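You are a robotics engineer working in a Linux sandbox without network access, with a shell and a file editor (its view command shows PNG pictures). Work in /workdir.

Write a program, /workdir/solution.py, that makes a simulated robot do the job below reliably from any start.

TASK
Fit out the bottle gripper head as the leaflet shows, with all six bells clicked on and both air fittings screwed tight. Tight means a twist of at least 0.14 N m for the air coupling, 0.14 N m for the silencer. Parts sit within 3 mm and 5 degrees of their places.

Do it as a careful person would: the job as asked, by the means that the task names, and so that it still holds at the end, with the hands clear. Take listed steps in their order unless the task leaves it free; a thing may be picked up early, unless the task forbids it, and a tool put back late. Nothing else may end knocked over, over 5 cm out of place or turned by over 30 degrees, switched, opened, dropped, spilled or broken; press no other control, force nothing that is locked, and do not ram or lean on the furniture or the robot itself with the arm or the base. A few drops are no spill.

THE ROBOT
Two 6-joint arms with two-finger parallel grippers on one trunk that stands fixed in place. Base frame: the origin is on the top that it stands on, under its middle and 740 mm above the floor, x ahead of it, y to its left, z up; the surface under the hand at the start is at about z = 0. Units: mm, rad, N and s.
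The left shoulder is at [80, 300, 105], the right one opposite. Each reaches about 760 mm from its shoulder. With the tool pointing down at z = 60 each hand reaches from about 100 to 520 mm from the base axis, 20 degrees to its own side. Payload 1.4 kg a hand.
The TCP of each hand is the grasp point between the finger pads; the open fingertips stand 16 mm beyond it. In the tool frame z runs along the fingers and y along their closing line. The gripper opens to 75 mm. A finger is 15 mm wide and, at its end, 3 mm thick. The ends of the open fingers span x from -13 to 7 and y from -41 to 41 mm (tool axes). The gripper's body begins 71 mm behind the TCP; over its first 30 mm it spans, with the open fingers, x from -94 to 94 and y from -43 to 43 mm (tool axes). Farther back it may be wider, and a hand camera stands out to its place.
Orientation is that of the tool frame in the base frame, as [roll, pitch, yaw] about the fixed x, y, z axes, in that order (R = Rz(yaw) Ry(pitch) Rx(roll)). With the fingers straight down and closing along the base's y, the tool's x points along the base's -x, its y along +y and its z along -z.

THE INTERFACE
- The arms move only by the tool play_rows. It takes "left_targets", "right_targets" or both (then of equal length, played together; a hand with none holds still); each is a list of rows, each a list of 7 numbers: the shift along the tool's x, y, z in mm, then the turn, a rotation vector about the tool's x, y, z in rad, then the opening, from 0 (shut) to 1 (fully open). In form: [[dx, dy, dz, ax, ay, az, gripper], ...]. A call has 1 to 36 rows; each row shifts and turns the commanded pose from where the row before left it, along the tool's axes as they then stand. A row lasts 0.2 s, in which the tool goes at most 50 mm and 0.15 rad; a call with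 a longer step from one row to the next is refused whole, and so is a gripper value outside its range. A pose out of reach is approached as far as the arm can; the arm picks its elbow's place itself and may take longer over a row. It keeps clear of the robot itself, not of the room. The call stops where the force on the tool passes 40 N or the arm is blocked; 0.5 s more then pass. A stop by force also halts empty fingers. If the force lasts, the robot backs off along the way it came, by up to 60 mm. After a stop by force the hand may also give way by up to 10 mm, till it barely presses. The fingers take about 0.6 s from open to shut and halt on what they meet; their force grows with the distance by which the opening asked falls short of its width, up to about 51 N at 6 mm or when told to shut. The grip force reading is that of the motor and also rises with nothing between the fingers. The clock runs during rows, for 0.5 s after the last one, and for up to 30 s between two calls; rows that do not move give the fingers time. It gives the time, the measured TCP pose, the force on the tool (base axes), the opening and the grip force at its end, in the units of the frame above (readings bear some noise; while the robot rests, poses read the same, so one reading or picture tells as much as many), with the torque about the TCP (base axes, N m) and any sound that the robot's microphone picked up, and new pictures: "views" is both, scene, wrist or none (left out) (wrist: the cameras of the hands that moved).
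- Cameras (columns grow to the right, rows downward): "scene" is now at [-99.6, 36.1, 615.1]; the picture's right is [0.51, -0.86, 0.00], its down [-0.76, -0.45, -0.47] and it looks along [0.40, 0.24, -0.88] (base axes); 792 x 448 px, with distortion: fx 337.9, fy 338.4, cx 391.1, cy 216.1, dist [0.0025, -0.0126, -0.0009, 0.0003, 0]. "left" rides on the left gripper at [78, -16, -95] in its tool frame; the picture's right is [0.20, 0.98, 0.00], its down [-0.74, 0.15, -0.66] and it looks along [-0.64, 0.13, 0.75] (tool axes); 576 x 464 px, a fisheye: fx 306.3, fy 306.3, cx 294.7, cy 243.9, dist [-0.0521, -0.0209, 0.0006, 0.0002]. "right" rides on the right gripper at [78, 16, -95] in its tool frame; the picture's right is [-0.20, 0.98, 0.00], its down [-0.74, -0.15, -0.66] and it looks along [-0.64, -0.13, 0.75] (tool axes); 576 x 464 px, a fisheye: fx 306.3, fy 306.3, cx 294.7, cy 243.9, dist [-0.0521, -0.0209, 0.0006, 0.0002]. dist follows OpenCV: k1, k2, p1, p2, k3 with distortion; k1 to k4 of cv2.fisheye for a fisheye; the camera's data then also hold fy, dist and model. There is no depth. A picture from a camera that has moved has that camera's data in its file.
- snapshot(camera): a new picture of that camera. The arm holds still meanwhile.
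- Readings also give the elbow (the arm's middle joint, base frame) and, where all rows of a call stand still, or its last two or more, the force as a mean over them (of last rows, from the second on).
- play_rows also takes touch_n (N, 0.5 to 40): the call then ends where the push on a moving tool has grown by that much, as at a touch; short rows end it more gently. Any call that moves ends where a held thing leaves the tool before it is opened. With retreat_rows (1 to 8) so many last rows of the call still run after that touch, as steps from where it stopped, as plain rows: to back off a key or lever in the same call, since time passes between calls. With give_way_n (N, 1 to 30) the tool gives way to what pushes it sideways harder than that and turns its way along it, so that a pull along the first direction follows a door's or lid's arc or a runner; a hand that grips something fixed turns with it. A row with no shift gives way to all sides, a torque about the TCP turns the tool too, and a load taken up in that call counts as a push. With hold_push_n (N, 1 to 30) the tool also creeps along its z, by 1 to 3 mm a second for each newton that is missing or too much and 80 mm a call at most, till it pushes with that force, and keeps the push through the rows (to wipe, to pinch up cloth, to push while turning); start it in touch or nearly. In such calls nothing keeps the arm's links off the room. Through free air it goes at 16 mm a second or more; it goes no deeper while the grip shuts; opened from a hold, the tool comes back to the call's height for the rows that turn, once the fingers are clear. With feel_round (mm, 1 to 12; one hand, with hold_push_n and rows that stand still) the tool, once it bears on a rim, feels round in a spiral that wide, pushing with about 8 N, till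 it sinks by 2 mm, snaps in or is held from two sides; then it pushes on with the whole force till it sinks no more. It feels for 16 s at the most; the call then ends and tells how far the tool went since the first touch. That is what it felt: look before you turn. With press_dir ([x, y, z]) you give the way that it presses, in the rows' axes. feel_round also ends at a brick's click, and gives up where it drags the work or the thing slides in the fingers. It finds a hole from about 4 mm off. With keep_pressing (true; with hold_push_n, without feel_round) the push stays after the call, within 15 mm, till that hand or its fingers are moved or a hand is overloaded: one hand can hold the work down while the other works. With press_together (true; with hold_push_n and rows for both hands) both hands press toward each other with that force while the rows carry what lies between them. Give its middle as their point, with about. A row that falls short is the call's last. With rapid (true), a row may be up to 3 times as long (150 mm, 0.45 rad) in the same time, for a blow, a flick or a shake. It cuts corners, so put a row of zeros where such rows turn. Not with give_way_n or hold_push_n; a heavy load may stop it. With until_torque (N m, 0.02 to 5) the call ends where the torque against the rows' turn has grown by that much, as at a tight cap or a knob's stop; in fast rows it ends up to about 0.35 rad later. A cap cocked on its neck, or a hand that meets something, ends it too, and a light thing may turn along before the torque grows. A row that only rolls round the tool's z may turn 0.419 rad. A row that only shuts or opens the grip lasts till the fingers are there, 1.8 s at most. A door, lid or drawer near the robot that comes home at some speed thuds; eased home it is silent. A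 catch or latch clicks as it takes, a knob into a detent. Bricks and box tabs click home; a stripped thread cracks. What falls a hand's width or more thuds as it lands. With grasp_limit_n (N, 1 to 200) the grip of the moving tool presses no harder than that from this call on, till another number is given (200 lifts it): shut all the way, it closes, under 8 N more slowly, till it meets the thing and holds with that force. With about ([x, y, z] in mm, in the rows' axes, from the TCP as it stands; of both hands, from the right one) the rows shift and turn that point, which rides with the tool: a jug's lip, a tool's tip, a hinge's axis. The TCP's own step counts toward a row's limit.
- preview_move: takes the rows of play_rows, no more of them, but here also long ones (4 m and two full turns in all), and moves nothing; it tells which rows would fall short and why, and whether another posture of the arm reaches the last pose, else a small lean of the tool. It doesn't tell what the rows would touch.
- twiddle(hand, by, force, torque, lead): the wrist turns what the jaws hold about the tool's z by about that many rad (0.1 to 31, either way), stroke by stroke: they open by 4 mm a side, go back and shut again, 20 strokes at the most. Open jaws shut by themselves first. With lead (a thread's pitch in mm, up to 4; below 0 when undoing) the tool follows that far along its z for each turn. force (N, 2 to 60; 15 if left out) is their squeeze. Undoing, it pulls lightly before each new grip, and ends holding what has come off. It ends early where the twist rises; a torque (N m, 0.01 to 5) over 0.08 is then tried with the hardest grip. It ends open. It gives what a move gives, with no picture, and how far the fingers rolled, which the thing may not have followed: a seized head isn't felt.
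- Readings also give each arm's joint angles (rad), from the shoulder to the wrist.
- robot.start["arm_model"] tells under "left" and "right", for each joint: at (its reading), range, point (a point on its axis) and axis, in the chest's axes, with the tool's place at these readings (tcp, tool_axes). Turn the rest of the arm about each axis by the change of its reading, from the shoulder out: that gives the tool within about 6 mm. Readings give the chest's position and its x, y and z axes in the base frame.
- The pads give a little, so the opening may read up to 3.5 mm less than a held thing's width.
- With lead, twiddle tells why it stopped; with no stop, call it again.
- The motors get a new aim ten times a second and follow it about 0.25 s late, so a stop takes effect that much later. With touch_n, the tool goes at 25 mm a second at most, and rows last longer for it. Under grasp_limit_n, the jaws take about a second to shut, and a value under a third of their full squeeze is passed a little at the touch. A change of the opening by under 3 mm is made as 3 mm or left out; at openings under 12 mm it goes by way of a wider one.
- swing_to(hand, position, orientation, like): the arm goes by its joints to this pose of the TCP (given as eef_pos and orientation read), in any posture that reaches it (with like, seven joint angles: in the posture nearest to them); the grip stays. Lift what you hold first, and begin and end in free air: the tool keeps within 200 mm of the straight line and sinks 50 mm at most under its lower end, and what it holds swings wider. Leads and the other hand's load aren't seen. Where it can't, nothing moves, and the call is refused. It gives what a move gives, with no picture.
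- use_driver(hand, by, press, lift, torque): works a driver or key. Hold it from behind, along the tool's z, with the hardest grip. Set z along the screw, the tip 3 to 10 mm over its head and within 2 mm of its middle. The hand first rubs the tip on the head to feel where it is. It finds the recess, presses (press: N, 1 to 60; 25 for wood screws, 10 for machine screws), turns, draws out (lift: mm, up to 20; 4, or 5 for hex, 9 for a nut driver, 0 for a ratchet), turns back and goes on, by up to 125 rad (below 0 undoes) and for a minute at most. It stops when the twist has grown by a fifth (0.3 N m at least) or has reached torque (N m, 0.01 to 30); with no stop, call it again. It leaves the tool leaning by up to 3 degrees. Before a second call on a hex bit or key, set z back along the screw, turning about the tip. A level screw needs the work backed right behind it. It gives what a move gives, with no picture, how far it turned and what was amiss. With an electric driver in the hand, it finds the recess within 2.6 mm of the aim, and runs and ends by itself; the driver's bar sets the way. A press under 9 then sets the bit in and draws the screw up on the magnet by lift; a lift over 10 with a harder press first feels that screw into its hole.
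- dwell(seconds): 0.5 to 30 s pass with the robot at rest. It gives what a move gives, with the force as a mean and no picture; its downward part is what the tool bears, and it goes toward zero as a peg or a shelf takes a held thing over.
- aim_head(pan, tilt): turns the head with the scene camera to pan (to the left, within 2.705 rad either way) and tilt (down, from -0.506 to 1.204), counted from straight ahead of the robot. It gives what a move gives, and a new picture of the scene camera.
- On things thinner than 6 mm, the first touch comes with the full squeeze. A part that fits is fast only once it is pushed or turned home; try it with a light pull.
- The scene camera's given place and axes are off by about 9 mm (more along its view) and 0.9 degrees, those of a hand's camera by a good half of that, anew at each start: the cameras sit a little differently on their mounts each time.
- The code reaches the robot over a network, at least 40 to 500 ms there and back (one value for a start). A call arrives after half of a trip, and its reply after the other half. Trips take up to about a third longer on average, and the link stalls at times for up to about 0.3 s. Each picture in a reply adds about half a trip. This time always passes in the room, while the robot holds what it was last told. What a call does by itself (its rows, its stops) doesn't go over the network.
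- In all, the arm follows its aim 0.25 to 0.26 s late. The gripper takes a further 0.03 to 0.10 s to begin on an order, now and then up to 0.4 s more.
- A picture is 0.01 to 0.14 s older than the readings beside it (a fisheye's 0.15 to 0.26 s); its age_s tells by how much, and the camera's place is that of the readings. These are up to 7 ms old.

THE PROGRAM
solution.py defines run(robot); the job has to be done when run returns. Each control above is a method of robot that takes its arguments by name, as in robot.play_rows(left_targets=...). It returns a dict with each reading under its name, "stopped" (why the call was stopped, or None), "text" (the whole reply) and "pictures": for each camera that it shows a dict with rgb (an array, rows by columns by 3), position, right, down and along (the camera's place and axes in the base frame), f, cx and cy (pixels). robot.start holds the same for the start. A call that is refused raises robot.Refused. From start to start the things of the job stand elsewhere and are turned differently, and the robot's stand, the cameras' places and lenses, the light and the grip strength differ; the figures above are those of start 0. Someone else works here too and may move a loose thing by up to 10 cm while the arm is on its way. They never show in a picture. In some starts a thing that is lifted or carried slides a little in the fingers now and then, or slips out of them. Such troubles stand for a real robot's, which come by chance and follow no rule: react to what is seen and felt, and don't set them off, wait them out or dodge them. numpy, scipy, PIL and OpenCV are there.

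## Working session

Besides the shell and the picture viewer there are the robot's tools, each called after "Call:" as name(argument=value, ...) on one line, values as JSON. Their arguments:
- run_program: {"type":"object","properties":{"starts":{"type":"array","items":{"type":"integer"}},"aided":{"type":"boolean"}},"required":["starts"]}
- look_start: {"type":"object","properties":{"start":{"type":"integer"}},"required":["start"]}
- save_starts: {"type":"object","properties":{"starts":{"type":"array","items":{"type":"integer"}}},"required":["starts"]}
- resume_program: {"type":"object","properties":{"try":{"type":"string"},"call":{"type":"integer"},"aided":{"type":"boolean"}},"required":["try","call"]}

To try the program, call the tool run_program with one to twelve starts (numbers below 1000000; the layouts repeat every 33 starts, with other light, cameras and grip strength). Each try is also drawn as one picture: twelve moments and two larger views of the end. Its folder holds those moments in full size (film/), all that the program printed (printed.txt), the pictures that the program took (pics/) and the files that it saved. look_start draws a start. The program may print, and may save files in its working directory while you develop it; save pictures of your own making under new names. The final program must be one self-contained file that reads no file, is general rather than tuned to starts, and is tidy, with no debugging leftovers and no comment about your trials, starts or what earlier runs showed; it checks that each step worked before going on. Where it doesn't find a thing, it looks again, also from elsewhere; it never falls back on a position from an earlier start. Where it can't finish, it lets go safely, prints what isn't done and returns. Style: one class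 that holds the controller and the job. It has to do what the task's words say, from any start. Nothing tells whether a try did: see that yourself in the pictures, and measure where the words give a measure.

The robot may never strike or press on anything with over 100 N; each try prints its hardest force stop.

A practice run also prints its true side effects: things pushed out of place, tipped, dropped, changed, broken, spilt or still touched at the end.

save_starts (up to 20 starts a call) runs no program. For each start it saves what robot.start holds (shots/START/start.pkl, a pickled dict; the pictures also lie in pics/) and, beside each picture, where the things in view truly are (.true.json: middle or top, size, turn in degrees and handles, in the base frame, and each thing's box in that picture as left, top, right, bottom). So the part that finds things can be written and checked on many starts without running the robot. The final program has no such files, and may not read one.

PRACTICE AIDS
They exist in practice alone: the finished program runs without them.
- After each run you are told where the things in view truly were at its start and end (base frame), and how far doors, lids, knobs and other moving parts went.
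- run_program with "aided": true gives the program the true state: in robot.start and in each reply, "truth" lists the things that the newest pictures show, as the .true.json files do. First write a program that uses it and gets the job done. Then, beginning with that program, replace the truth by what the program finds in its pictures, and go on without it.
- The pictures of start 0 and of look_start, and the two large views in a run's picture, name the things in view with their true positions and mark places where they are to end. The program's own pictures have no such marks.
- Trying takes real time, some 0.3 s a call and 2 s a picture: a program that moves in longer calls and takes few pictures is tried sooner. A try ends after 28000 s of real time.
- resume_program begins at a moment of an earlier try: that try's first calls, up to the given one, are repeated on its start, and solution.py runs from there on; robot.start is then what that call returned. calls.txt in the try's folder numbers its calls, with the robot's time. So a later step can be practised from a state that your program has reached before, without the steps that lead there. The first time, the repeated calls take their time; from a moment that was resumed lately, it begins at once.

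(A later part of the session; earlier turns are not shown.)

```bash
cd /workdir && cat src/d_room.py src/e_job.py | head -330
```

```text
# ---------------------------------------------------------------- room to move


def gripper_balls(hand, width):
    """Balls (x, y, z, r) in the tool's frame that fill the fingers, their housing and the camera."""
    balls = []
    for z, count in ((14, 3), (8, 3), (1, 4), (-8, 4), (-18, 4), (-30, 4), (-42, 4), (-55, 4)):
        back, thickness = (np.interp(-z, -FINGER[:, 0], FINGER[:, k]) for k in (1, 2))
        r = thickness / 2
        balls += [(x, s * (width / 2 + r), z, r) for x in np.linspace(back + r, FINGER_FRONT - r, count) for s in (1, -1)]
    balls += [(x, y, -84, 17) for x in np.linspace(-77, -4, 4) for y in (-29, 0, 29)]
    balls += [(x, -SIDE[hand] * y, z, r) for x, y, z, r in ((85, 16, -103, 18), (55, 11, -111, 12), (25, 6, -117, 12))]
    return np.array(balls + [(-44, 0, -130, 38), (-44, 0, -166, 40)], float)


def part_balls(kind):
    points = np.vstack([ring[::2] for ring in hoops(kind, 2.0)])
    return np.column_stack([points, np.full(len(points), 3.5)])


def moved(T, balls):
    centres = carry(T, balls[:, :3])
    return np.concatenate([centres, np.broadcast_to(balls[:, 3:], centres.shape[:-1] + (1,))], -1)


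def arm_balls(hand, q, shares=(0.5, 0.75, 1.0)):
    """Balls (..., n, 4) along the forearm, at these shares of its length; negative ones on the upper arm."""
    base, elbow, pitch = (T[..., :3, 3] for T in links(hand, q)[:3])
    centres = np.stack([elbow + abs(t) * ((pitch if t > 0 else base) - elbow) for t in shares], -2)
    return np.concatenate([centres, np.full(centres.shape[:-1] + (1,), 45.0)], -1)


def part_posts(kind, T):
    """Posts (x, y, r, top) that hold a part."""
    if standing(T):
        tubes = [(0, 0, z1, r) for body in SHAPE[kind] for r, _, _, z1 in body.tubes]
        return moved(T, np.array(tubes, float))[:, [0, 1, 3, 2]]
    radius, height = PART[kind].radius, PART[kind].height
    posts = moved(T, np.array([(0, 0, z, radius + 2) for z in (0.15 * height, 0.5 * height, 0.85 * height)]))[:, [0, 1, 3, 2]]
    return posts + [0, 0, 0, radius]


def outside(*gaps):
    """Distance from a shape, given how far a point is beyond each of its faces; negative inside."""
    return np.sqrt(sum(np.maximum(gap, 0) ** 2 for gap in gaps)) + np.minimum(np.max(np.broadcast_arrays(*gaps), 0), 0)


def clearance(room, balls):
    """The least distance between each set of balls (sets, n, 4) and the things in the room. The table
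    counts only for the large balls, since fingertips and parts are meant to come down to it."""
    balls = balls.astype(np.float32)
    p, r = balls[..., :3], balls[..., 3]
    x, y, z = np.moveaxis(carry(inverse(room.plate), p), -1, 0)
    least = np.minimum(outside(abs(x) - PLATE_HALF[0], abs(y) - PLATE_HALF[1], z - PLATE_TOP), np.where(r > 5, z, 99))
    x, y, z = np.moveaxis(carry(inverse(room.leaflet), p), -1, 0)
    sine, cosine = np.sin(LEAFLET_LEAN), np.cos(LEAFLET_LEAN)
    least = np.minimum(least, np.max([z * sine - x * cosine, abs(y) - LEAFLET_HALF, z - LEAFLET_LENGTH * cosine,
                                      x - LEAFLET_LENGTH * sine - 30], 0) - 6)
    low, high = p.min((0, 1)) - 70, p.max((0, 1)) + 70
    for x, y, radius, top in room.posts.astype(np.float32):
        if low[0] - radius < x < high[0] + radius and low[1] - radius < y < high[1] + radius and top > low[2]:
            least = np.minimum(least, outside(np.hypot(p[..., 0] - x, p[..., 1] - y) - radius, p[..., 2] - top))
    for ball in room.balls.astype(np.float32):
        if ((low - ball[3] < ball[:3]) & (ball[:3] < high + ball[3])).all():
            least = np.minimum(least, np.linalg.norm(p - ball[:3], axis=-1) - ball[3] - 15)
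    return (least - r).min(-1)


def leaning(yaw, lean):
    """Tool pose(s) with the pads' point at the origin, pointing down but for a lean toward yaw."""
    return hinge(2, yaw) @ hinge(1, np.pi - np.asarray(lean)) @ pose((0, 0, -PAD))


def between(A, B, step, turn=0.145):
    """Poses along the straight way from A to B, without A."""
    spin = twist(inverse(A) @ B)[3:]
    count = int(max(np.linalg.norm(B[:3, 3] - A[:3, 3]) / step, np.linalg.norm(spin) / turn)) + 1
    share = np.arange(1, count + 1)[:, None] / count
    poses = A @ pose(turn=share * spin)
    poses[:, :3, 3] += share * (B[:3, 3] - A[:3, 3])
    return list(poses)


def joint_line(hand, a, b):
    """Joint angles along the straight way from a to b, a row apart, without a."""
    tools = links(hand, np.linspace(a, b, 21))[-1]
    steps = twist(inverse(tools[:-1]) @ tools[1:])
    count = int(20 * max(np.linalg.norm(steps[:, :3], axis=1).max() / 44, np.linalg.norm(steps[:, 3:], axis=1).max() / 0.135)) + 1
    return np.linspace(a, b, count + 1)[1:]


def wide_open(kind):
    return min(PART[kind].width + 18, FULL_OPENING)


def standing(T):
    return tilt(T) < 0.3


def grip_point(kind, T):
    return carry(T, (0, 0, PART[kind].grip[0 if standing(T) else 1]))


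def lying_grips(kind, T, leans):
    """Tool poses (..., leans, 2) across the axis of lying part(s), from its top's side and from its foot's."""
    heading = np.arctan2(T[..., 1, 2], T[..., 0, 2])[..., None, None] + [np.pi, 0]
    tools = leaning(heading, np.asarray(leans)[:, None])
    tools[..., :3, 3] += (T @ [0, 0, PART[kind].grip[1], 1])[..., None, None, :3]
    return tools


def set_downs(kind, in_hand, spots, yaws, attitude):
    """Tool poses (spots, yaws), turned like attitude but for their yaw, at which a held part just touches the table."""
    tools = hinge(2, yaws) @ attitude + np.zeros((len(spots), 1, 1, 1))
    part_pose = tools @ in_hand
    tools[..., :2, 3] += spots[:, None, :2] - (part_pose @ [0, 0, PART[kind].grip[1], 1])[..., :2]
    tools[..., 2, 3] -= carry(attitude @ in_hand, np.vstack(hoops(kind)))[:, 2].min()
    return tools


# ---------------------------------------------------------------- the job


class Job:
    """The controller of both arms, what it knows of the table, and the leaflet's steps.

    A step that goes amiss raises RuntimeError; the part is then let go, looked for and tried again."""

    def __init__(self, robot):
        self.robot, self.reply = robot, robot.start
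        self.errors = {hand: ARM_MEAN.copy() for hand in SIDE}
        self.doubt = {hand: np.diag(ARM_SPREAD ** 2) for hand in SIDE}
        self.sightings = {hand: [] for hand in SIDE}
        self.opening = {hand: FULL_OPENING for hand in SIDE}
        self.head_error = np.eye(4)
        self.plate = self.leaflet = self.table = self.held = self.working = None
        self.things, self.stages, self.fitted, self.snapped = [], [0] * 6, [], False
        self.random = np.random.default_rng(0)

    # ------------------------------------------------------------ moving

    def reading(self, hand):
        return pose(self.reply[hand + "_eef_pos"], Rotation.from_euler("xyz", self.reply[hand + "_orientation"]).as_rotvec())

    def angles(self, hand):
        read = np.delete(self.reply[hand + "_joint angles"], 2)
        exact = joints(hand, self.reading(hand))
        return exact if abs(exact - read).max() < 0.03 else read

    def tool(self, hand):
        """Where the tool truly is."""
        return true_tool(hand, self.angles(hand), self.errors[hand])

    def aim(self, hand, T):
        """The joint readings at which the tool truly has the pose(s) T."""
        true = joints(hand, inverse(footing(hand, self.errors[hand])) @ T)
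        return true - sagging(hand, true - self.errors[hand][:6], self.errors[hand])

    def play(self, hand, poses=(), rest=0, **options):
        """Plays rows through poses as the arm reads them, then rests; tells why it stopped, if it did."""
        path = [self.reading(hand), *poses]
        steps = [twist(inverse(A) @ B) for A, B in zip(path, path[1:])] + [np.zeros(6)] * rest
        rows = [[*step.tolist(), self.opening[hand] / FULL_OPENING] for step in steps]
        for first in range(0, len(rows), 36):
            self.reply = self.robot.play_rows(**{hand + "_targets": rows[first:first + 36]}, **options)
            self.snapped |= "snap" in str(self.reply.get("heard"))
            if self.reply["stopped"]:
                break
        return self.reply["stopped"]

    def glide(self, hand, targets, step=25.0, **options):
        """Goes through true poses in straight lines; tells why it stopped, if it did."""
        q = self.aim(hand, np.array(targets))
        if leeway(q).min() < 0:
            raise RuntimeError("a pose is out of reach")
        poses = [self.reading(hand)]
        for T in links(hand, q)[-1]:
            poses += between(poses[-1], T, step)
        return self.play(hand, poses[1:], **options)

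    def move(self, hand, targets, step=25.0):
        """Glides through free air."""
        if self.glide(hand, targets, step):
            raise RuntimeError("a move was stopped: " + self.reply["stopped"])

    def settle(self, hand, T, tolerance=0.6):
        """Makes up for what the soft joints fall short of a pose."""
        for _ in range(3):
            miss = twist(inverse(self.tool(hand)) @ T)
            if max(np.linalg.norm(miss[:3]), 50 * np.linalg.norm(miss[3:])) > tolerance:
                self.move(hand, [T])

    def grip(self, hand, opening, squeeze=200):
        """Opens or shuts the fingers and tells how wide they stand."""
        self.opening[hand] = min(opening, FULL_OPENING)
        self.play(hand, rest=1, grasp_limit_n=squeeze)
        return self.reply[hand + "_width"]

    def rise(self, hand):
        """Lifts the tool to its cruising height."""
        T = self.tool(hand)
        if T[2, 3] < CRUISING - 10:
            self.move(hand, self.ascents(hand, T[None], 0, 0.04)[0, 3:], 35)

    def swing(self, hand, goal):
        """Goes to joint angles at cruising height: straight, or tucked in where something is in the way."""
        self.rise(hand)
        start = self.angles(hand)
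        first, last = (np.r_[q[0], TUCKED[1:5], q[5]] for q in (start, goal))
        routes = [[goal], [(start + goal + first + last) / 4, goal], [(first + last) / 2, goal], [first, last, goal]]
        best, room = None, self.room(hand) if self.plate is not None else None
        for route in routes if room else routes[-1:]:
            q = np.vstack([joint_line(hand, a, b) for a, b in zip([start] + route, route)])
            gap = np.inf
            if room:
                balls = self.balls(hand, true_tool(hand, q, self.errors[hand]), q)
                gap = min(clearance(room, balls).min(), (balls[..., 2] - balls[..., 3]).min() - 55)
            if best is None or gap > best[0] + 2:
                best = gap, q
            if gap > 18:
                break
        if self.play(hand, links(hand, best[1])[-1]):
            raise RuntimeError("a swing was stopped: " + self.reply["stopped"])

    def park(self):
        if self.working:
            self.swing(self.working, PARKED)
            self.working = None

    def take_over(self, hand):
        """Lets this hand work, calibrated, with the other one out of the way."""
        if self.working != hand:
            self.park()
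            self.working = hand
        if len(self.sightings[hand]) < 8:
            self.calibrate(hand)

    def approach(self, hand, T, straight, level):
        """Goes over a pose and comes down to one of the levels of its ascent."""
        path = self.ascents(hand, T[None], straight)[0]
        self.swing(hand, self.aim(hand, path[-1]))
        self.move(hand, path[level:-1][::-1], 30)

    # ------------------------------------------------------------ room to move

    def room(self, hand, *without, socket=None):
        """What this hand has to keep clear of, leaving out some loose things and one socket or port."""
        on_plate = [*FEET]
        for place, stage in zip(SOCKETS, self.stages):
            if place is not socket:
                on_plate += [(*place[:2], 23, RIM_TOP)] + [(*place[:2], r, top) for r, top in ((7, 70), (19, 73), (27, 96))[:stage]]
        on_plate += [(*place[:2], 16, 88 if kind in self.fitted else STUD_TOP) for kind, place in PORTS.items() if place is not socket]
        posts = np.array(on_plate, float)
        posts[:, :2] = posts[:, :2] @ self.plate[:2, :2].T + self.plate[:2, 3]
        loose = [part_posts(thing.kind, thing.pose) for thing in self.things if not any(thing is w for w in without)]
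        feet = [ARM_FOOT + [*(shoulder(side) + self.errors[side][6:9])[:2], 0, 0] for side in SIDE]
        other = "left" if hand == "right" else "right"
        return Record(plate=self.plate, leaflet=self.leaflet, posts=np.vstack([posts, MAST, *feet, *loose]),
                      balls=arm_balls(other, PARKED, (-1, -0.7, -0.35, 0, 0.35)))

    def balls(self, hand, T, q, opening=None):
        """The hand, what it holds and its forearm, at tool poses and joint angles."""
        own = gripper_balls(hand, max(self.opening[hand], self.reply[hand + "_width"]) if opening is None else opening)
        if self.held:
            own = np.vstack([own, moved(self.held.pose, part_balls(self.held.kind))])
        return np.concatenate([moved(T, own), arm_balls(hand, q)], -2)

    def ascents(self, hand, T, straight, margin=LEEWAY):
        """Six levels from each tool pose up to cruising height: three straight up, the others drawn
        toward the shoulder, or leant outward, as far as the arm demands."""
        z = T[:, 2, 3]
        look, top = np.maximum(LOOKING - z, straight), np.maximum(CRUISING - z, straight)
        path = np.repeat(T[:, None], 6, 1)
        path[:, :, 2, 3] += np.column_stack([0 * z, 0 * z + straight / 2, 0 * z + straight, look, (look + top) / 2, top])
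        inward = unit((shoulder(hand) - T[:, :3, 3]) * [1, 1, 0])
        which, level = np.nonzero(np.broadcast_to(np.arange(6) > 2, path.shape[:2]))
        for _ in range(16):
            q = self.aim(hand, path[which, level])
            short = leeway(q) < margin + 0.04
            which, level, bent = which[short], level[short], q[short, 3:4] > JOINT_HIGH[3] - margin - 0.04
            if not short.any():
                break
            turn = pose(turn=0.06 * bent * np.cross((0, 0, 1), inward[which]))
            path[which, level, :3, :3] = turn[:, :3, :3] @ path[which, level, :3, :3]
            path[which, level, :3, 3] += 10 * ~bent * inward[which]
        return path

    def rate(self, hand, T, opening, room, straight, caution=1.0):
        """The cost of coming down to each tool pose; infinite where there is no reach or no room."""
        cost = np.full(len(T), np.inf)
        near = np.flatnonzero(leeway(self.aim(hand, T)) > caution * LEEWAY)
        if len(near):
            path = self.ascents(hand, T[near], straight)
            q = self.aim(hand, path.reshape(-1, 4, 4)).reshape(-1, 6, 6)
            reached = leeway(q).min(1) > caution * LEEWAY
            near, path, q = near[reached], path[reached], q[reached]
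        if len(near):
            gap = clearance(room, self.balls(hand, path.reshape(-1, 4, 4), q.reshape(-1, 6), opening)).reshape(-1, 6).min(1)
            lean = np.arccos(-T[near, 2, 2].clip(-1, 1)) * np.sign(T[near, 2, 0] * -1)
            cramped = np.where(gap > 4 * caution - 1, np.maximum(27 / (abs(gap) + 2) - 1.5, 0), np.inf)
            cost[near] = (cramped ** 2 + ((lean - 0.12) / 0.35) ** 2
                          + (np.maximum(0.3 - leeway(q[:, :3]).min(1), 0) / 0.15) ** 2
                          + (q[:, 0, 5] / 1.8) ** 2 + ((q[:, 0, 4] - np.pi / 2) / 0.6) ** 2)
        return cost

    # ------------------------------------------------------------ seeing

    def plate_edges(self):
        return plate_model(self.stages, self.fitted)

    def look(self, hand):
        """A picture of this hand's camera, with the fingers taken out."""
        self.play(hand, rest=1, views="wrist")
        view, width = develop(self.reply["pictures"][hand]), self.reply[hand + "_width"]
        view.hand, view.angles = hand, self.angles(hand)
        if not self.held and sum(s.angles is None for s in self.sightings[hand]) < 6:
            fit = locate(view, finger_model(width), inverse(camera_mount(hand, self.errors[hand])), spread(4.5, 0.4))
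            if fit and fit.score > 0.8:
                self.learn(hand, None, fit)
        view.pose = self.tool(hand) @ camera_mount(hand, self.errors[hand])
        cover_gripper(view, self.tool(hand), width)
        return view

    def see_plate(self, view):
        """Finds the plate in a hand camera's picture, learns from it, and gives its pose as seen from there."""
        hand, free = view.hand, view.free.copy()
        if self.held:
            cover_part(view.free, view, self.held.kind, self.tool(hand) @ self.held.pose, 5)

        def expected(errors):
```

```bash
cd /workdir && cat src/d_room.py src/e_job.py | tail -n +331; cat src/f_job.py
```

```text
            return inverse(true_tool(hand, view.angles, errors) @ camera_mount(hand, errors)) @ self.plate

        guess, lever = expected(self.errors[hand]), inverse(self.plate) @ self.tool(hand)
        J = np.column_stack([twist(inverse(guess) @ expected(self.errors[hand] + 1e-4 * d)) / 1e-4 for d in np.eye(22)])
        covariance = 2 * J @ self.doubt[hand] @ J.T + seen_from(lever, spread(1.2, 0.35))
        fit = locate(view, self.plate_edges(), guess, covariance)
        view.free = free
        if not fit or fit.count < 120 or fit.score < 0.5 or fit.surprise > 6:
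            return None
        self.learn(hand, view.angles, fit, seen_from(lever, spread(0.35, 0.1)))
        view.pose = self.tool(hand) @ camera_mount(hand, self.errors[hand])
        return view.pose @ fit.pose

    def learn(self, hand, angles, fit, noise=spread(0.5, 0.3)):
        """Adds a sighting of the plate at these joint angles, or of the fingers, and fits the arm's errors anew."""
        covariance = inverse(fit.information + inverse(spread(30, 10)))
        self.sightings[hand].append(Record(angles=angles, undo=inverse(fit.pose @ untwist(covariance @ fit.pull)),
                                           whiten=inverse(np.linalg.cholesky(covariance + noise))))
        sightings = self.sightings[hand]
        of_plate = np.array([s.angles is not None for s in sightings])
        q = np.array([PARKED if s.angles is None else s.angles for s in sightings])
        undo, whiten = np.array([s.undo for s in sightings]), np.array([s.whiten for s in sightings])

        def misses(x):
            errors = ARM_MEAN + x * ARM_SPREAD
            in_tool = np.where(of_plate[:, None, None], inverse(true_tool(hand, q, errors)) @ self.plate, np.eye(4))
            return np.einsum("nij,nj->ni", whiten, twist(undo @ inverse(camera_mount(hand, errors)) @ in_tool))

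        x = (self.errors[hand] - ARM_MEAN) / ARM_SPREAD
        for robust in (0, 1, 1):
            r = misses(x)
            J = np.stack([(misses(x + 1e-3 * d) - r) / 1e-3 for d in np.eye(22)], -1)
            weight = 1 / (1 + robust * (r ** 2).sum(1) / 15)
            normal = np.einsum("n,nij,nik->jk", weight, J, J) + np.eye(22)
            x = x - np.linalg.solve(normal, np.einsum("n,nij,ni->j", weight, J, r) + x)
        self.errors[hand], self.doubt[hand] = ARM_MEAN + x * ARM_SPREAD, inverse(normal) * np.outer(ARM_SPREAD, ARM_SPREAD)

    def outlooks(self, hand, spots, distance):
        """Random postures from which the camera looks at the spots from so far, and which of them will do."""
        draw, count = self.random.uniform, len(spots)
        bearing = np.arctan2(*(spots - shoulder(hand))[:, 1::-1].T)
        T = leaning(bearing + draw(-1.5, 1.5, count), draw(-0.15, 0.7, count))
        sight = (T @ camera_mount(hand, ARM_MEAN))[:, :3]
        T[:, :3, 3] += spots - sight[..., 3] - unit(sight[..., 2] - 0.35 * sight[..., 1]) * distance[:, None]
        q = self.aim(hand, T)
        usable = np.flatnonzero((leeway(q) > 0.15) & (T[:, 2, 3] > CRUISING - 5))
        if len(usable):
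            usable = usable[clearance(self.room(hand), self.balls(hand, T[usable], q[usable])) > 40]
        return q[usable], distance[usable]

    def calibrate(self, hand):
        """Looks at the plate from postures as unlike each other as may be."""
        spots = carry(self.plate, self.random.uniform((-40, -110, RIM_TOP), (40, 110, RIM_TOP), (3000, 3)))
        q, distance = self.outlooks(hand, spots, self.random.uniform(150, 420, 3000))
        novelty, seen = 1 / (1 + abs(q[:, 5]) + abs(q[:, 4] - np.pi / 2)), 0
        for turn in range(12 if len(q) else 0):
            best = np.argmax(novelty / distance ** 1.3)
            self.swing(hand, q[best])
            view = self.look(hand)
            if self.see_plate(view) is not None:
                seen += 1
                self.survey(view)
            if seen == 6:
                return
            apart = np.linalg.norm((q - q[best]) * [1.5, 1, 1, 1, 1.5, 0.7], axis=1)
            novelty = np.minimum(novelty, apart) if turn else apart
        raise RuntimeError(f"the {hand} hand's camera does not find the plate")

    def overlook(self, pan, pitch=1.1):
        """A picture of the scene camera, with the arms taken out, set right by the plate where that shows."""
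        self.reply = self.robot.aim_head(pan=float(pan), tilt=pitch)
        view = develop(self.reply["pictures"]["scene"])
        given, view.hand = view.pose, None
        view.pose = given @ self.head_error
        for hand in SIDE:
            cover_balls(view, arm_balls(hand, self.angles(hand), np.linspace(-1.4, 1.1, 21)))
            cover_balls(view, moved(self.tool(hand), gripper_balls(hand, FULL_OPENING)))
        if self.plate is None:
            fit = find_plate(view)
            if fit and fit.score > 0.55:
                T = given @ fit.pose
                self.plate = hinge(2, np.arctan2(T[1, 0], T[0, 0]), T[:3, 3] * [1, 1, 0])
        else:
            fit = locate(view, self.plate_edges(), inverse(view.pose) @ self.plate, spread(4, 0.4))
        if fit and fit.score > 0.55 and fit.count > 300:
            view.pose = self.plate @ inverse(fit.pose)
            self.head_error = inverse(given) @ view.pose
        return view

    def find_workplace(self):
        """Parks both arms and finds the plate, the leaflet and the parts."""
        for self.working in SIDE:
            self.swing(self.working, PARKED)
        self.working = None
        for pan in self.reply["head pan, tilt"][0], 0.0, 0.6, -0.6, 1.2, -1.2:
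            view = self.overlook(pan, 0.95)
            fit = self.plate is not None and find_leaflet(view, self.plate)
            if fit and fit.score > 0.5:
                self.leaflet = view.pose @ fit.pose
                self.survey(view)
                self.scan()
                known = [middle(thing) for thing in self.things if thing.kind in LAYERS]
                known += [*map(shoulder, SIDE), *carry(self.leaflet, leaflet_corners()[2:])]
                self.table = cv2.convexHull(np.float32(known)[:, :2].copy())
                return
        raise RuntimeError("the plate and its leaflet are not to be seen")

    def scan(self):
        """Looks over the table to both sides of the plate."""
        for pan in np.arctan2(self.plate[1, 3], self.plate[0, 3] + 100) + np.array([0.55, -0.55]):
            self.survey(self.overlook(pan))

    def survey(self, view):
        """Brings the list of loose things up to date with what a picture shows."""
        free, eye = view.free.copy(), view.pose[:3, 3]
        board = carry(self.leaflet, leaflet_corners())
        board = np.vstack([np.linspace(board[k], board[k - 1], 12) for k in range(4)])
        ahead = carry(inverse(view.pose), board)[:, 2] > 0
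        if ahead.sum() > 2:
            cv2.fillPoly(view.free.view(np.uint8), [np.rint(pixels(view, board[ahead])).astype(np.int32)], 0)
        for kind, T in self.mounted() + ([(self.held.kind, self.tool(view.hand) @ self.held.pose)] if self.held else []):
            if carry(inverse(view.pose), T[:3, 3])[2] > 0:
                cover_part(view.free, view, kind, T, 4)
        masks, reach = colour_masks(view), 400 if view.hand else 1200
        coloured = np.any(list(masks.values()), 0)
        left_over = {kind: mask.copy() for kind, mask in masks.items()}
        for place in PORTS.values():
            for mask in left_over.values():
                cover(mask, pixels(view, carry(self.plate, place + hoops("sleeve")[0] * [1, 1, 6] + [0, 0, 26])), 2)

        def note(thing, fit):
            distance = np.linalg.norm(fit.pose[:3, 3] - eye)
            if distance < 1.5 * thing.distance or np.linalg.norm(fit.pose[:3, 3] - thing.pose[:3, 3]) > 12:
                thing.pose, thing.distance, thing.seen = fit.pose, distance, self.reply["time"]
            for mask in left_over.values():
                cover_part(mask, view, thing.kind, fit.pose)

        for thing in sorted(self.things, key=lambda thing: np.linalg.norm(thing.pose[:3, 3] - eye)):
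            mark = carry(thing.pose, (0, 0, PART[thing.kind].mark[0]))
            uv = pixels(view, mark + self.random.uniform(-0.5, 0.5, (60, 3)) * PART[thing.kind].mark[1])
            shown = lookup(view.free, uv)
            if np.linalg.norm(mark - eye) > reach or shown.mean() < 0.5:
                continue
            room = self.room("left", thing)
            fit = fit_part(view, thing.kind, thing.pose, on_table(thing.pose, 6), room)
            if fit and fit.score > 0.6:
                note(thing, fit)
            elif shown.all() and not lookup(coloured, uv).any() and not blocked(room, mark[None], eye)[0]:
                self.things = [other for other in self.things if other is not thing]
        for kind in ("bell", "coupling", "sleeve", "pin", "silencer"):
            height, radius = PART[kind].mark
            for _ in range(2):
                count = len(self.things)
                for centre, area in blobs(left_over[kind], 15):
                    mark = ground(view, centre, height)[0]
                    distance = np.linalg.norm(mark - eye)
                    share = area / (np.pi * (view.focal[0] * radius / distance) ** 2)
                    if distance < reach and 0.3 < share < 6 and self.on_bench(mark):
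                        twin = min(self.things, key=lambda thing: np.linalg.norm(middle(thing) - mark), default=None)
                        room = self.room("left", twin if twin and twin.kind == kind else None)
                        fit = identify(view, kind, centre, 5 + 0.4 * radius * max(share - 1, 0), room)
                        if fit and fit.score > 0.62:
                            self.things = [thing for thing in self.things if thing.kind != kind
                                           or np.linalg.norm(middle(thing) - carry(fit.pose, (0, 0, PART[kind].height / 2))) > 28]
                            self.things.append(Record(kind=kind, distance=np.inf, tries=0))
                            note(self.things[-1], fit)
                if len(self.things) == count:
                    break
        view.free = free

    def on_bench(self, point):
        """Whether a point lies in the work area, beside the plate."""
        x, y, _ = carry(inverse(self.plate), point)
        return -560 < x < 480 and abs(y) < 720 and (abs(x) > PLATE_HALF[0] or abs(y) > PLATE_HALF[1])

    def mounted(self):
        """Kind and pose of all that sits on the plate."""
        places = [(kind, place) for place, stage in zip(SOCKETS, self.stages) for kind in LAYERS[:stage]]
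        places += [(kind, PORTS[kind]) for kind in self.fitted]
        return [(kind, self.plate @ pose(place + [0, 0, PART[kind].seat])) for kind, place in places]

    def missing(self, kind):
        """How many parts of this kind are neither on the plate nor known to be loose."""
        needed = sum(stage <= LAYERS.index(kind) for stage in self.stages) if kind in LAYERS else kind not in self.fitted
        return needed - sum(thing.kind == kind for thing in self.things)

    def inspect(self, hand, spot):
        """Surveys a spot on the table with this hand's camera; False where it can't get there."""
        q, distance = self.outlooks(hand, np.tile(spot, (300, 1)), self.random.uniform(200, 380, 300))
        if len(q):
            self.take_over(hand)
            self.swing(hand, q[np.argmin(distance / 100 + abs(q[:, 5]) + abs(q[:, 4] - np.pi / 2))])
            self.survey(self.look(hand))
        return len(q) > 0

    def search(self, kind, near):
        """Looks for one more part of a kind: from above, then with the hands' cameras, outward from a point."""
        missing = self.missing(kind)
        self.park()
        for pan in sorted(np.linspace(-1.4, 1.4, 5) + self.random.uniform(-0.2, 0.2), key=lambda pan: abs(pan - np.arctan2(near[1], near[0] + 100))):
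            self.survey(self.overlook(pan, self.random.uniform(0.9, 1.2)))
            if self.missing(kind) < missing:
                return
        shift = self.random.uniform(-50, 50, 3) * [1, 1, 0]
        spots = [shift + (x, y, 0) for x in range(60, 700, 190) for y in range(-570, 571, 190)]
        spots.sort(key=lambda spot: (spot[1] * near[1] < 0, np.linalg.norm(spot - near)))
        for spot in spots:
            if self.inspect("left" if spot[1] > 0 else "right", spot) and self.missing(kind) < missing:
                return

    def holding(self, hand):
        return self.reply[hand + "_width"] > 6 and self.reply[hand + "_finger_force"] > 1.5

    def see_held(self, view):
        """Measures how the part lies in the fingers; it may have slid or swung since it was gripped."""
        kind, tool = self.held.kind, self.tool(view.hand)
        pads = inverse(self.held.pose) @ pose((0, 0, PAD))
        squash = min(self.reply[view.hand + "_width"] / PART[kind].width, 1) if kind == "sleeve" else 1

        def fit(swing, covariance):
            T = tool @ hinge(1, swing, (0, 0, PAD)) @ inverse(pads)
            return fit_part(view, kind, T, seen_from(pads, covariance), squash=squash)

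        firm = fit(0, spread(0.8, 0.6))
        fits = [firm, fit(0, spread([4, 0.8, 4], [1, 7, 1]))]
        if not any(fit and fit.score > 0.55 for fit in fits):
            fits += [fit(swing, spread([6, 0.8, 6], [1, 7, 1])) for swing in np.arange(-4, 5) * 0.3]
        best = max(filter(None, fits), key=lambda fit: fit.score + 0.05 * (fit is firm), default=None)
        say('  held', [f and round(float(f.score), 2) for f in fits], best and twist(inverse(pads) @ inverse(self.held.pose) @ inverse(tool) @ best.pose @ pads) * [1, 1, 1, 57, 57, 57])  #dev
        if not best or best.score < 0.45:
            return False
        self.held.pose = inverse(tool) @ best.pose
        return True

    # ------------------------------------------------------------ planning

    def cheapest(self, hand, T, opening, room, straight):
        """For tool poses (..., choices, 4, 4): the cost and pose of the best choice."""
        cost = self.rate(hand, T.reshape(-1, 4, 4), opening, room, straight).reshape(T.shape[:-2])
        return cost.min(-1), np.take_along_axis(T, cost.argmin(-1)[..., None, None, None], -3)[..., 0, :, :]

    def grips(self, hand, thing):
        """For each lean, the cost and tool pose of the best grip on a thing."""
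        if standing(thing.pose):
            T = pose(grip_point(thing.kind, thing.pose)) @ leaning(YAWS, LEANS[:, None])
        else:
            T = lying_grips(thing.kind, thing.pose, LEANS)
        cost, T = self.cheapest(hand, T, wide_open(thing.kind), self.room(hand, thing), 14)
        return cost + 3 * (hand != self.working) + 4 * thing.tries, T

    def fits(self, hand, kind, place):
        """For each lean, the cost and tool pose of the best way to seat a part; a fitting needs room to turn."""
        facts = PART[kind]
        T = pose(carry(self.plate, place + [0, 0, facts.seat + facts.grip[0]])) @ leaning(YAWS, LEANS[:, None])
        cost = self.rate(hand, T.reshape(-1, 4, 4), facts.width + 10, self.room(hand, socket=place), facts.depth + 13)
        cost = cost.reshape(T.shape[:2]) + np.where((LEANS > -0.3) & (LEANS < 0.6), 0, np.inf)[:, None]
        if kind in PORTS:
            cost = np.min([np.mean([np.roll(cost, k, 1) for k in range(n + 1)], 0) + 24 / n for n in range(2, 8)], 0)
        return cost.min(1), T[np.arange(len(T)), cost.argmin(1)]

    def open_places(self, kind):
        if kind in PORTS:
            return [PORTS[kind]] * (kind not in self.fitted)
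        return [place for place, stage in zip(SOCKETS, self.stages) if stage == LAYERS.index(kind)]

    def free_spots(self, thing, hands, count=40):
        """Free places on the table for a thing that suit these hands best."""
        spots = np.array([(x, y, 0.0) for x in range(100, 640, 25) for y in range(-500, 501, 25)
                          if cv2.pointPolygonTest(self.table, (x, y), False) > 0])
        gap = clearance(self.room(hands[0], thing), np.insert(spots, 3, 0, 1)[:, None]) - PART[thing.kind].radius
        awkward = sum(abs(np.linalg.norm(spots - shoulder(hand), axis=1) - 370) for hand in hands) - 2 * np.minimum(gap, 90)
        return spots[[k for k in np.argsort(awkward) if gap[k] > 20][:count]]

    def plan(self, kind):
        """The cheapest next carry for such a part: to its place if it can, or else to a better spot."""
        things = [thing for thing in self.things if thing.kind == kind]
        fits = {hand: [(place, *self.fits(hand, kind, place)) for place in self.open_places(kind)] for hand in SIDE}
        grips = [(hand, thing, *self.grips(hand, thing)) for thing in things for hand in SIDE]
        plans = []

        def best():
            return min((plan for plan in plans if np.isfinite(plan.cost)), key=lambda plan: plan.cost, default=None)

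        for hand, thing, cost, T in grips:
            for place, fit_cost, goal in fits[hand] if standing(thing.pose) else ():
                k = np.argmin(cost + fit_cost)
                total = cost[k] + fit_cost[k] - np.linalg.norm(goal[k, :3, 3] - shoulder(hand)) / 40
                plans.append(Record(cost=total, hand=hand, thing=thing, grip=T[k], opening=wide_open(kind), place=place, goal=goal[k]))
        if not best() or best().cost > 8:
            seating = {hand: np.min([cost for _, cost, _ in fits[hand]], 0) for hand in SIDE}
            for hand, thing, cost, T in sorted(grips, key=lambda grip: grip[2].min())[:2]:
                if np.isfinite(cost.min()):
                    plans += self.plans_aside(hand, thing, cost, T, seating)
        for way in self.plans_out, self.plans_clearing:
            for thing in sorted(things, key=lambda thing: thing.tries):
                if not best():
                    plans += way(thing)
        return best()

    def plans_aside(self, hand, thing, grip_cost, grip, seating):
        """Ways to set a thing down where it can be seated from; one that lies is stood up, or first laid ready."""
        kind, opening, plans = thing.kind, wide_open(thing.kind), []
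        mounter = min(SIDE, key=lambda other: seating[other].min())
        spots = self.free_spots(thing, [hand, mounter])
        onward = np.full(len(spots), 40.0)
        for other in SIDE:
            leans = np.isfinite(seating[other])
            if leans.any():
                yaws = np.arctan2(*(spots - shoulder(other))[:, 1::-1].T)[:, None, None] + [-1, -0.5, 0, 0.5, 1]
                T = pose(spots + [0, 0, PART[kind].grip[0]])[:, None, None] @ leaning(yaws, LEANS[leans, None])
                cost = self.cheapest(other, T, opening, self.room(other, thing), 14)[0]
                onward = np.minimum(onward, (cost + seating[other][leans]).min(1))
        onward += 60 * (np.linalg.norm((spots - middle(thing))[:, :2], axis=1) < 40) * standing(thing.pose)
        room = self.room(hand, thing)
        ready = self.free_spots(thing, [hand])[:20]
        for k in [k for k in np.argsort(grip_cost) if np.isfinite(grip_cost[k])]:
            in_hand = inverse(grip[k]) @ thing.pose
            tilts = tilt(leaning(0.0, LEANS) @ in_hand)
            if tilts.min() < (0.6 if kind == "pin" else 0.3):
                T = set_downs(kind, in_hand, spots, YAWS[::2], leaning(0.0, LEANS[np.argmin(tilts)]))
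                cost = self.rate(hand, T.reshape(-1, 4, 4), opening, room, 14).reshape(T.shape[:2]) + onward[:, None]
            elif len(plans) < 2:
                T = set_downs(kind, in_hand, ready, YAWS, grip[k])
                again = lying_grips(kind, T @ in_hand, LEANS[-1:])[:, :, 0, 0]
                cost = 50 + sum(self.rate(hand, A.reshape(-1, 4, 4), opening, room, 14) for A in (T, again))
            else:
                continue
            plans.append(Record(cost=grip_cost[k] + cost.min(), hand=hand, thing=thing, grip=grip[k], opening=opening, place=None,
                                goal=T.reshape(-1, 4, 4)[cost.argmin()]))
            if standing(thing.pose) and sum(np.isfinite(plan.cost) for plan in plans) == 2:
                break
        return plans

    def odd_grip(self, hand, thing, room):
        """The cost and tool pose of the best of many random grips: rolled, high and barely open ones too."""
        draw, count, point = self.random.uniform, 30000, grip_point(thing.kind, thing.pose)
        if standing(thing.pose):
            yaw = np.arctan2(*(point - shoulder(hand))[1::-1]) + 2.3 * draw(-1, 1, count) ** 3
        else:
            yaw = np.arctan2(*thing.pose[1::-1, 2]) + np.pi * (draw(size=count) > 0.5) + 0.3 * draw(-1, 1, count) ** 3
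        roll, lift = 0.65 * draw(-1, 1, count) ** 3, draw(0, 4, count)
        T = leaning(yaw, draw(-0.8, 1.2, count)) @ hinge(2, roll)
        T[:, :3, 3] += point + np.outer(lift, (0, 0, 1))
        some = np.flatnonzero(leeway(self.aim(hand, T)) > 0.03)[:1200]
        cost = self.rate(hand, T[some], PART[thing.kind].width + 11, room, 10, 0.4) + (roll[some] / 0.12) ** 2 + lift[some] / 2
        return (cost.min(), T[some[cost.argmin()]]) if len(some) else (np.inf, None)

    def plans_out(self, thing, keep_free=None):
        """Ways to draw a thing from a far or cramped spot, or from among some balls, to a free one."""
        kind, plans = thing.kind, []
        for hand in SIDE:
            room = self.room(hand, thing)
            grip_cost, grip = self.odd_grip(hand, thing, room)
            if np.isfinite(grip_cost):
                spots = self.free_spots(thing, [hand], 150)
                spots = spots[np.linalg.norm(spots - middle(thing), axis=1) > 70]
                if keep_free is not None:
                    spots = spots[(np.linalg.norm(spots[:, None] + [0, 0, 40] - keep_free[:, :3], axis=2) - keep_free[:, 3]).min(1) > 60]
                T = set_downs(kind, inverse(grip) @ thing.pose, spots, YAWS, grip).reshape(-1, 4, 4)
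                cost = self.rate(hand, T, PART[kind].width + 11, room, 10, 0.9) + np.repeat(np.arange(len(spots)) / 30, len(YAWS))
                plans += [Record(cost=grip_cost + cost[k], hand=hand, thing=thing, grip=grip, opening=PART[kind].width + 11,
                                 place=None, goal=T[k]) for k in np.argsort(cost)[:1]]
        return plans

    def plans_clearing(self, thing):
        """Ways to move something that stands in the way to a thing."""
        plans = []
        for hand in SIDE:
            cost, grip = self.odd_grip(hand, thing, self.room(hand, *self.things))
            if np.isfinite(cost):
                path = self.ascents(hand, grip[None], 10)[0]
                swept = self.balls(hand, path, self.aim(hand, path), wide_open(thing.kind)).reshape(-1, 4)
                for other in self.things:
                    gap = np.linalg.norm(swept[:, :3] - middle(other), axis=1) - swept[:, 3]
                    if other is not thing and gap.min() < 1.4 * PART[other.kind].radius + 5:
                        plans += self.plans_out(other, swept)
        return plans
```

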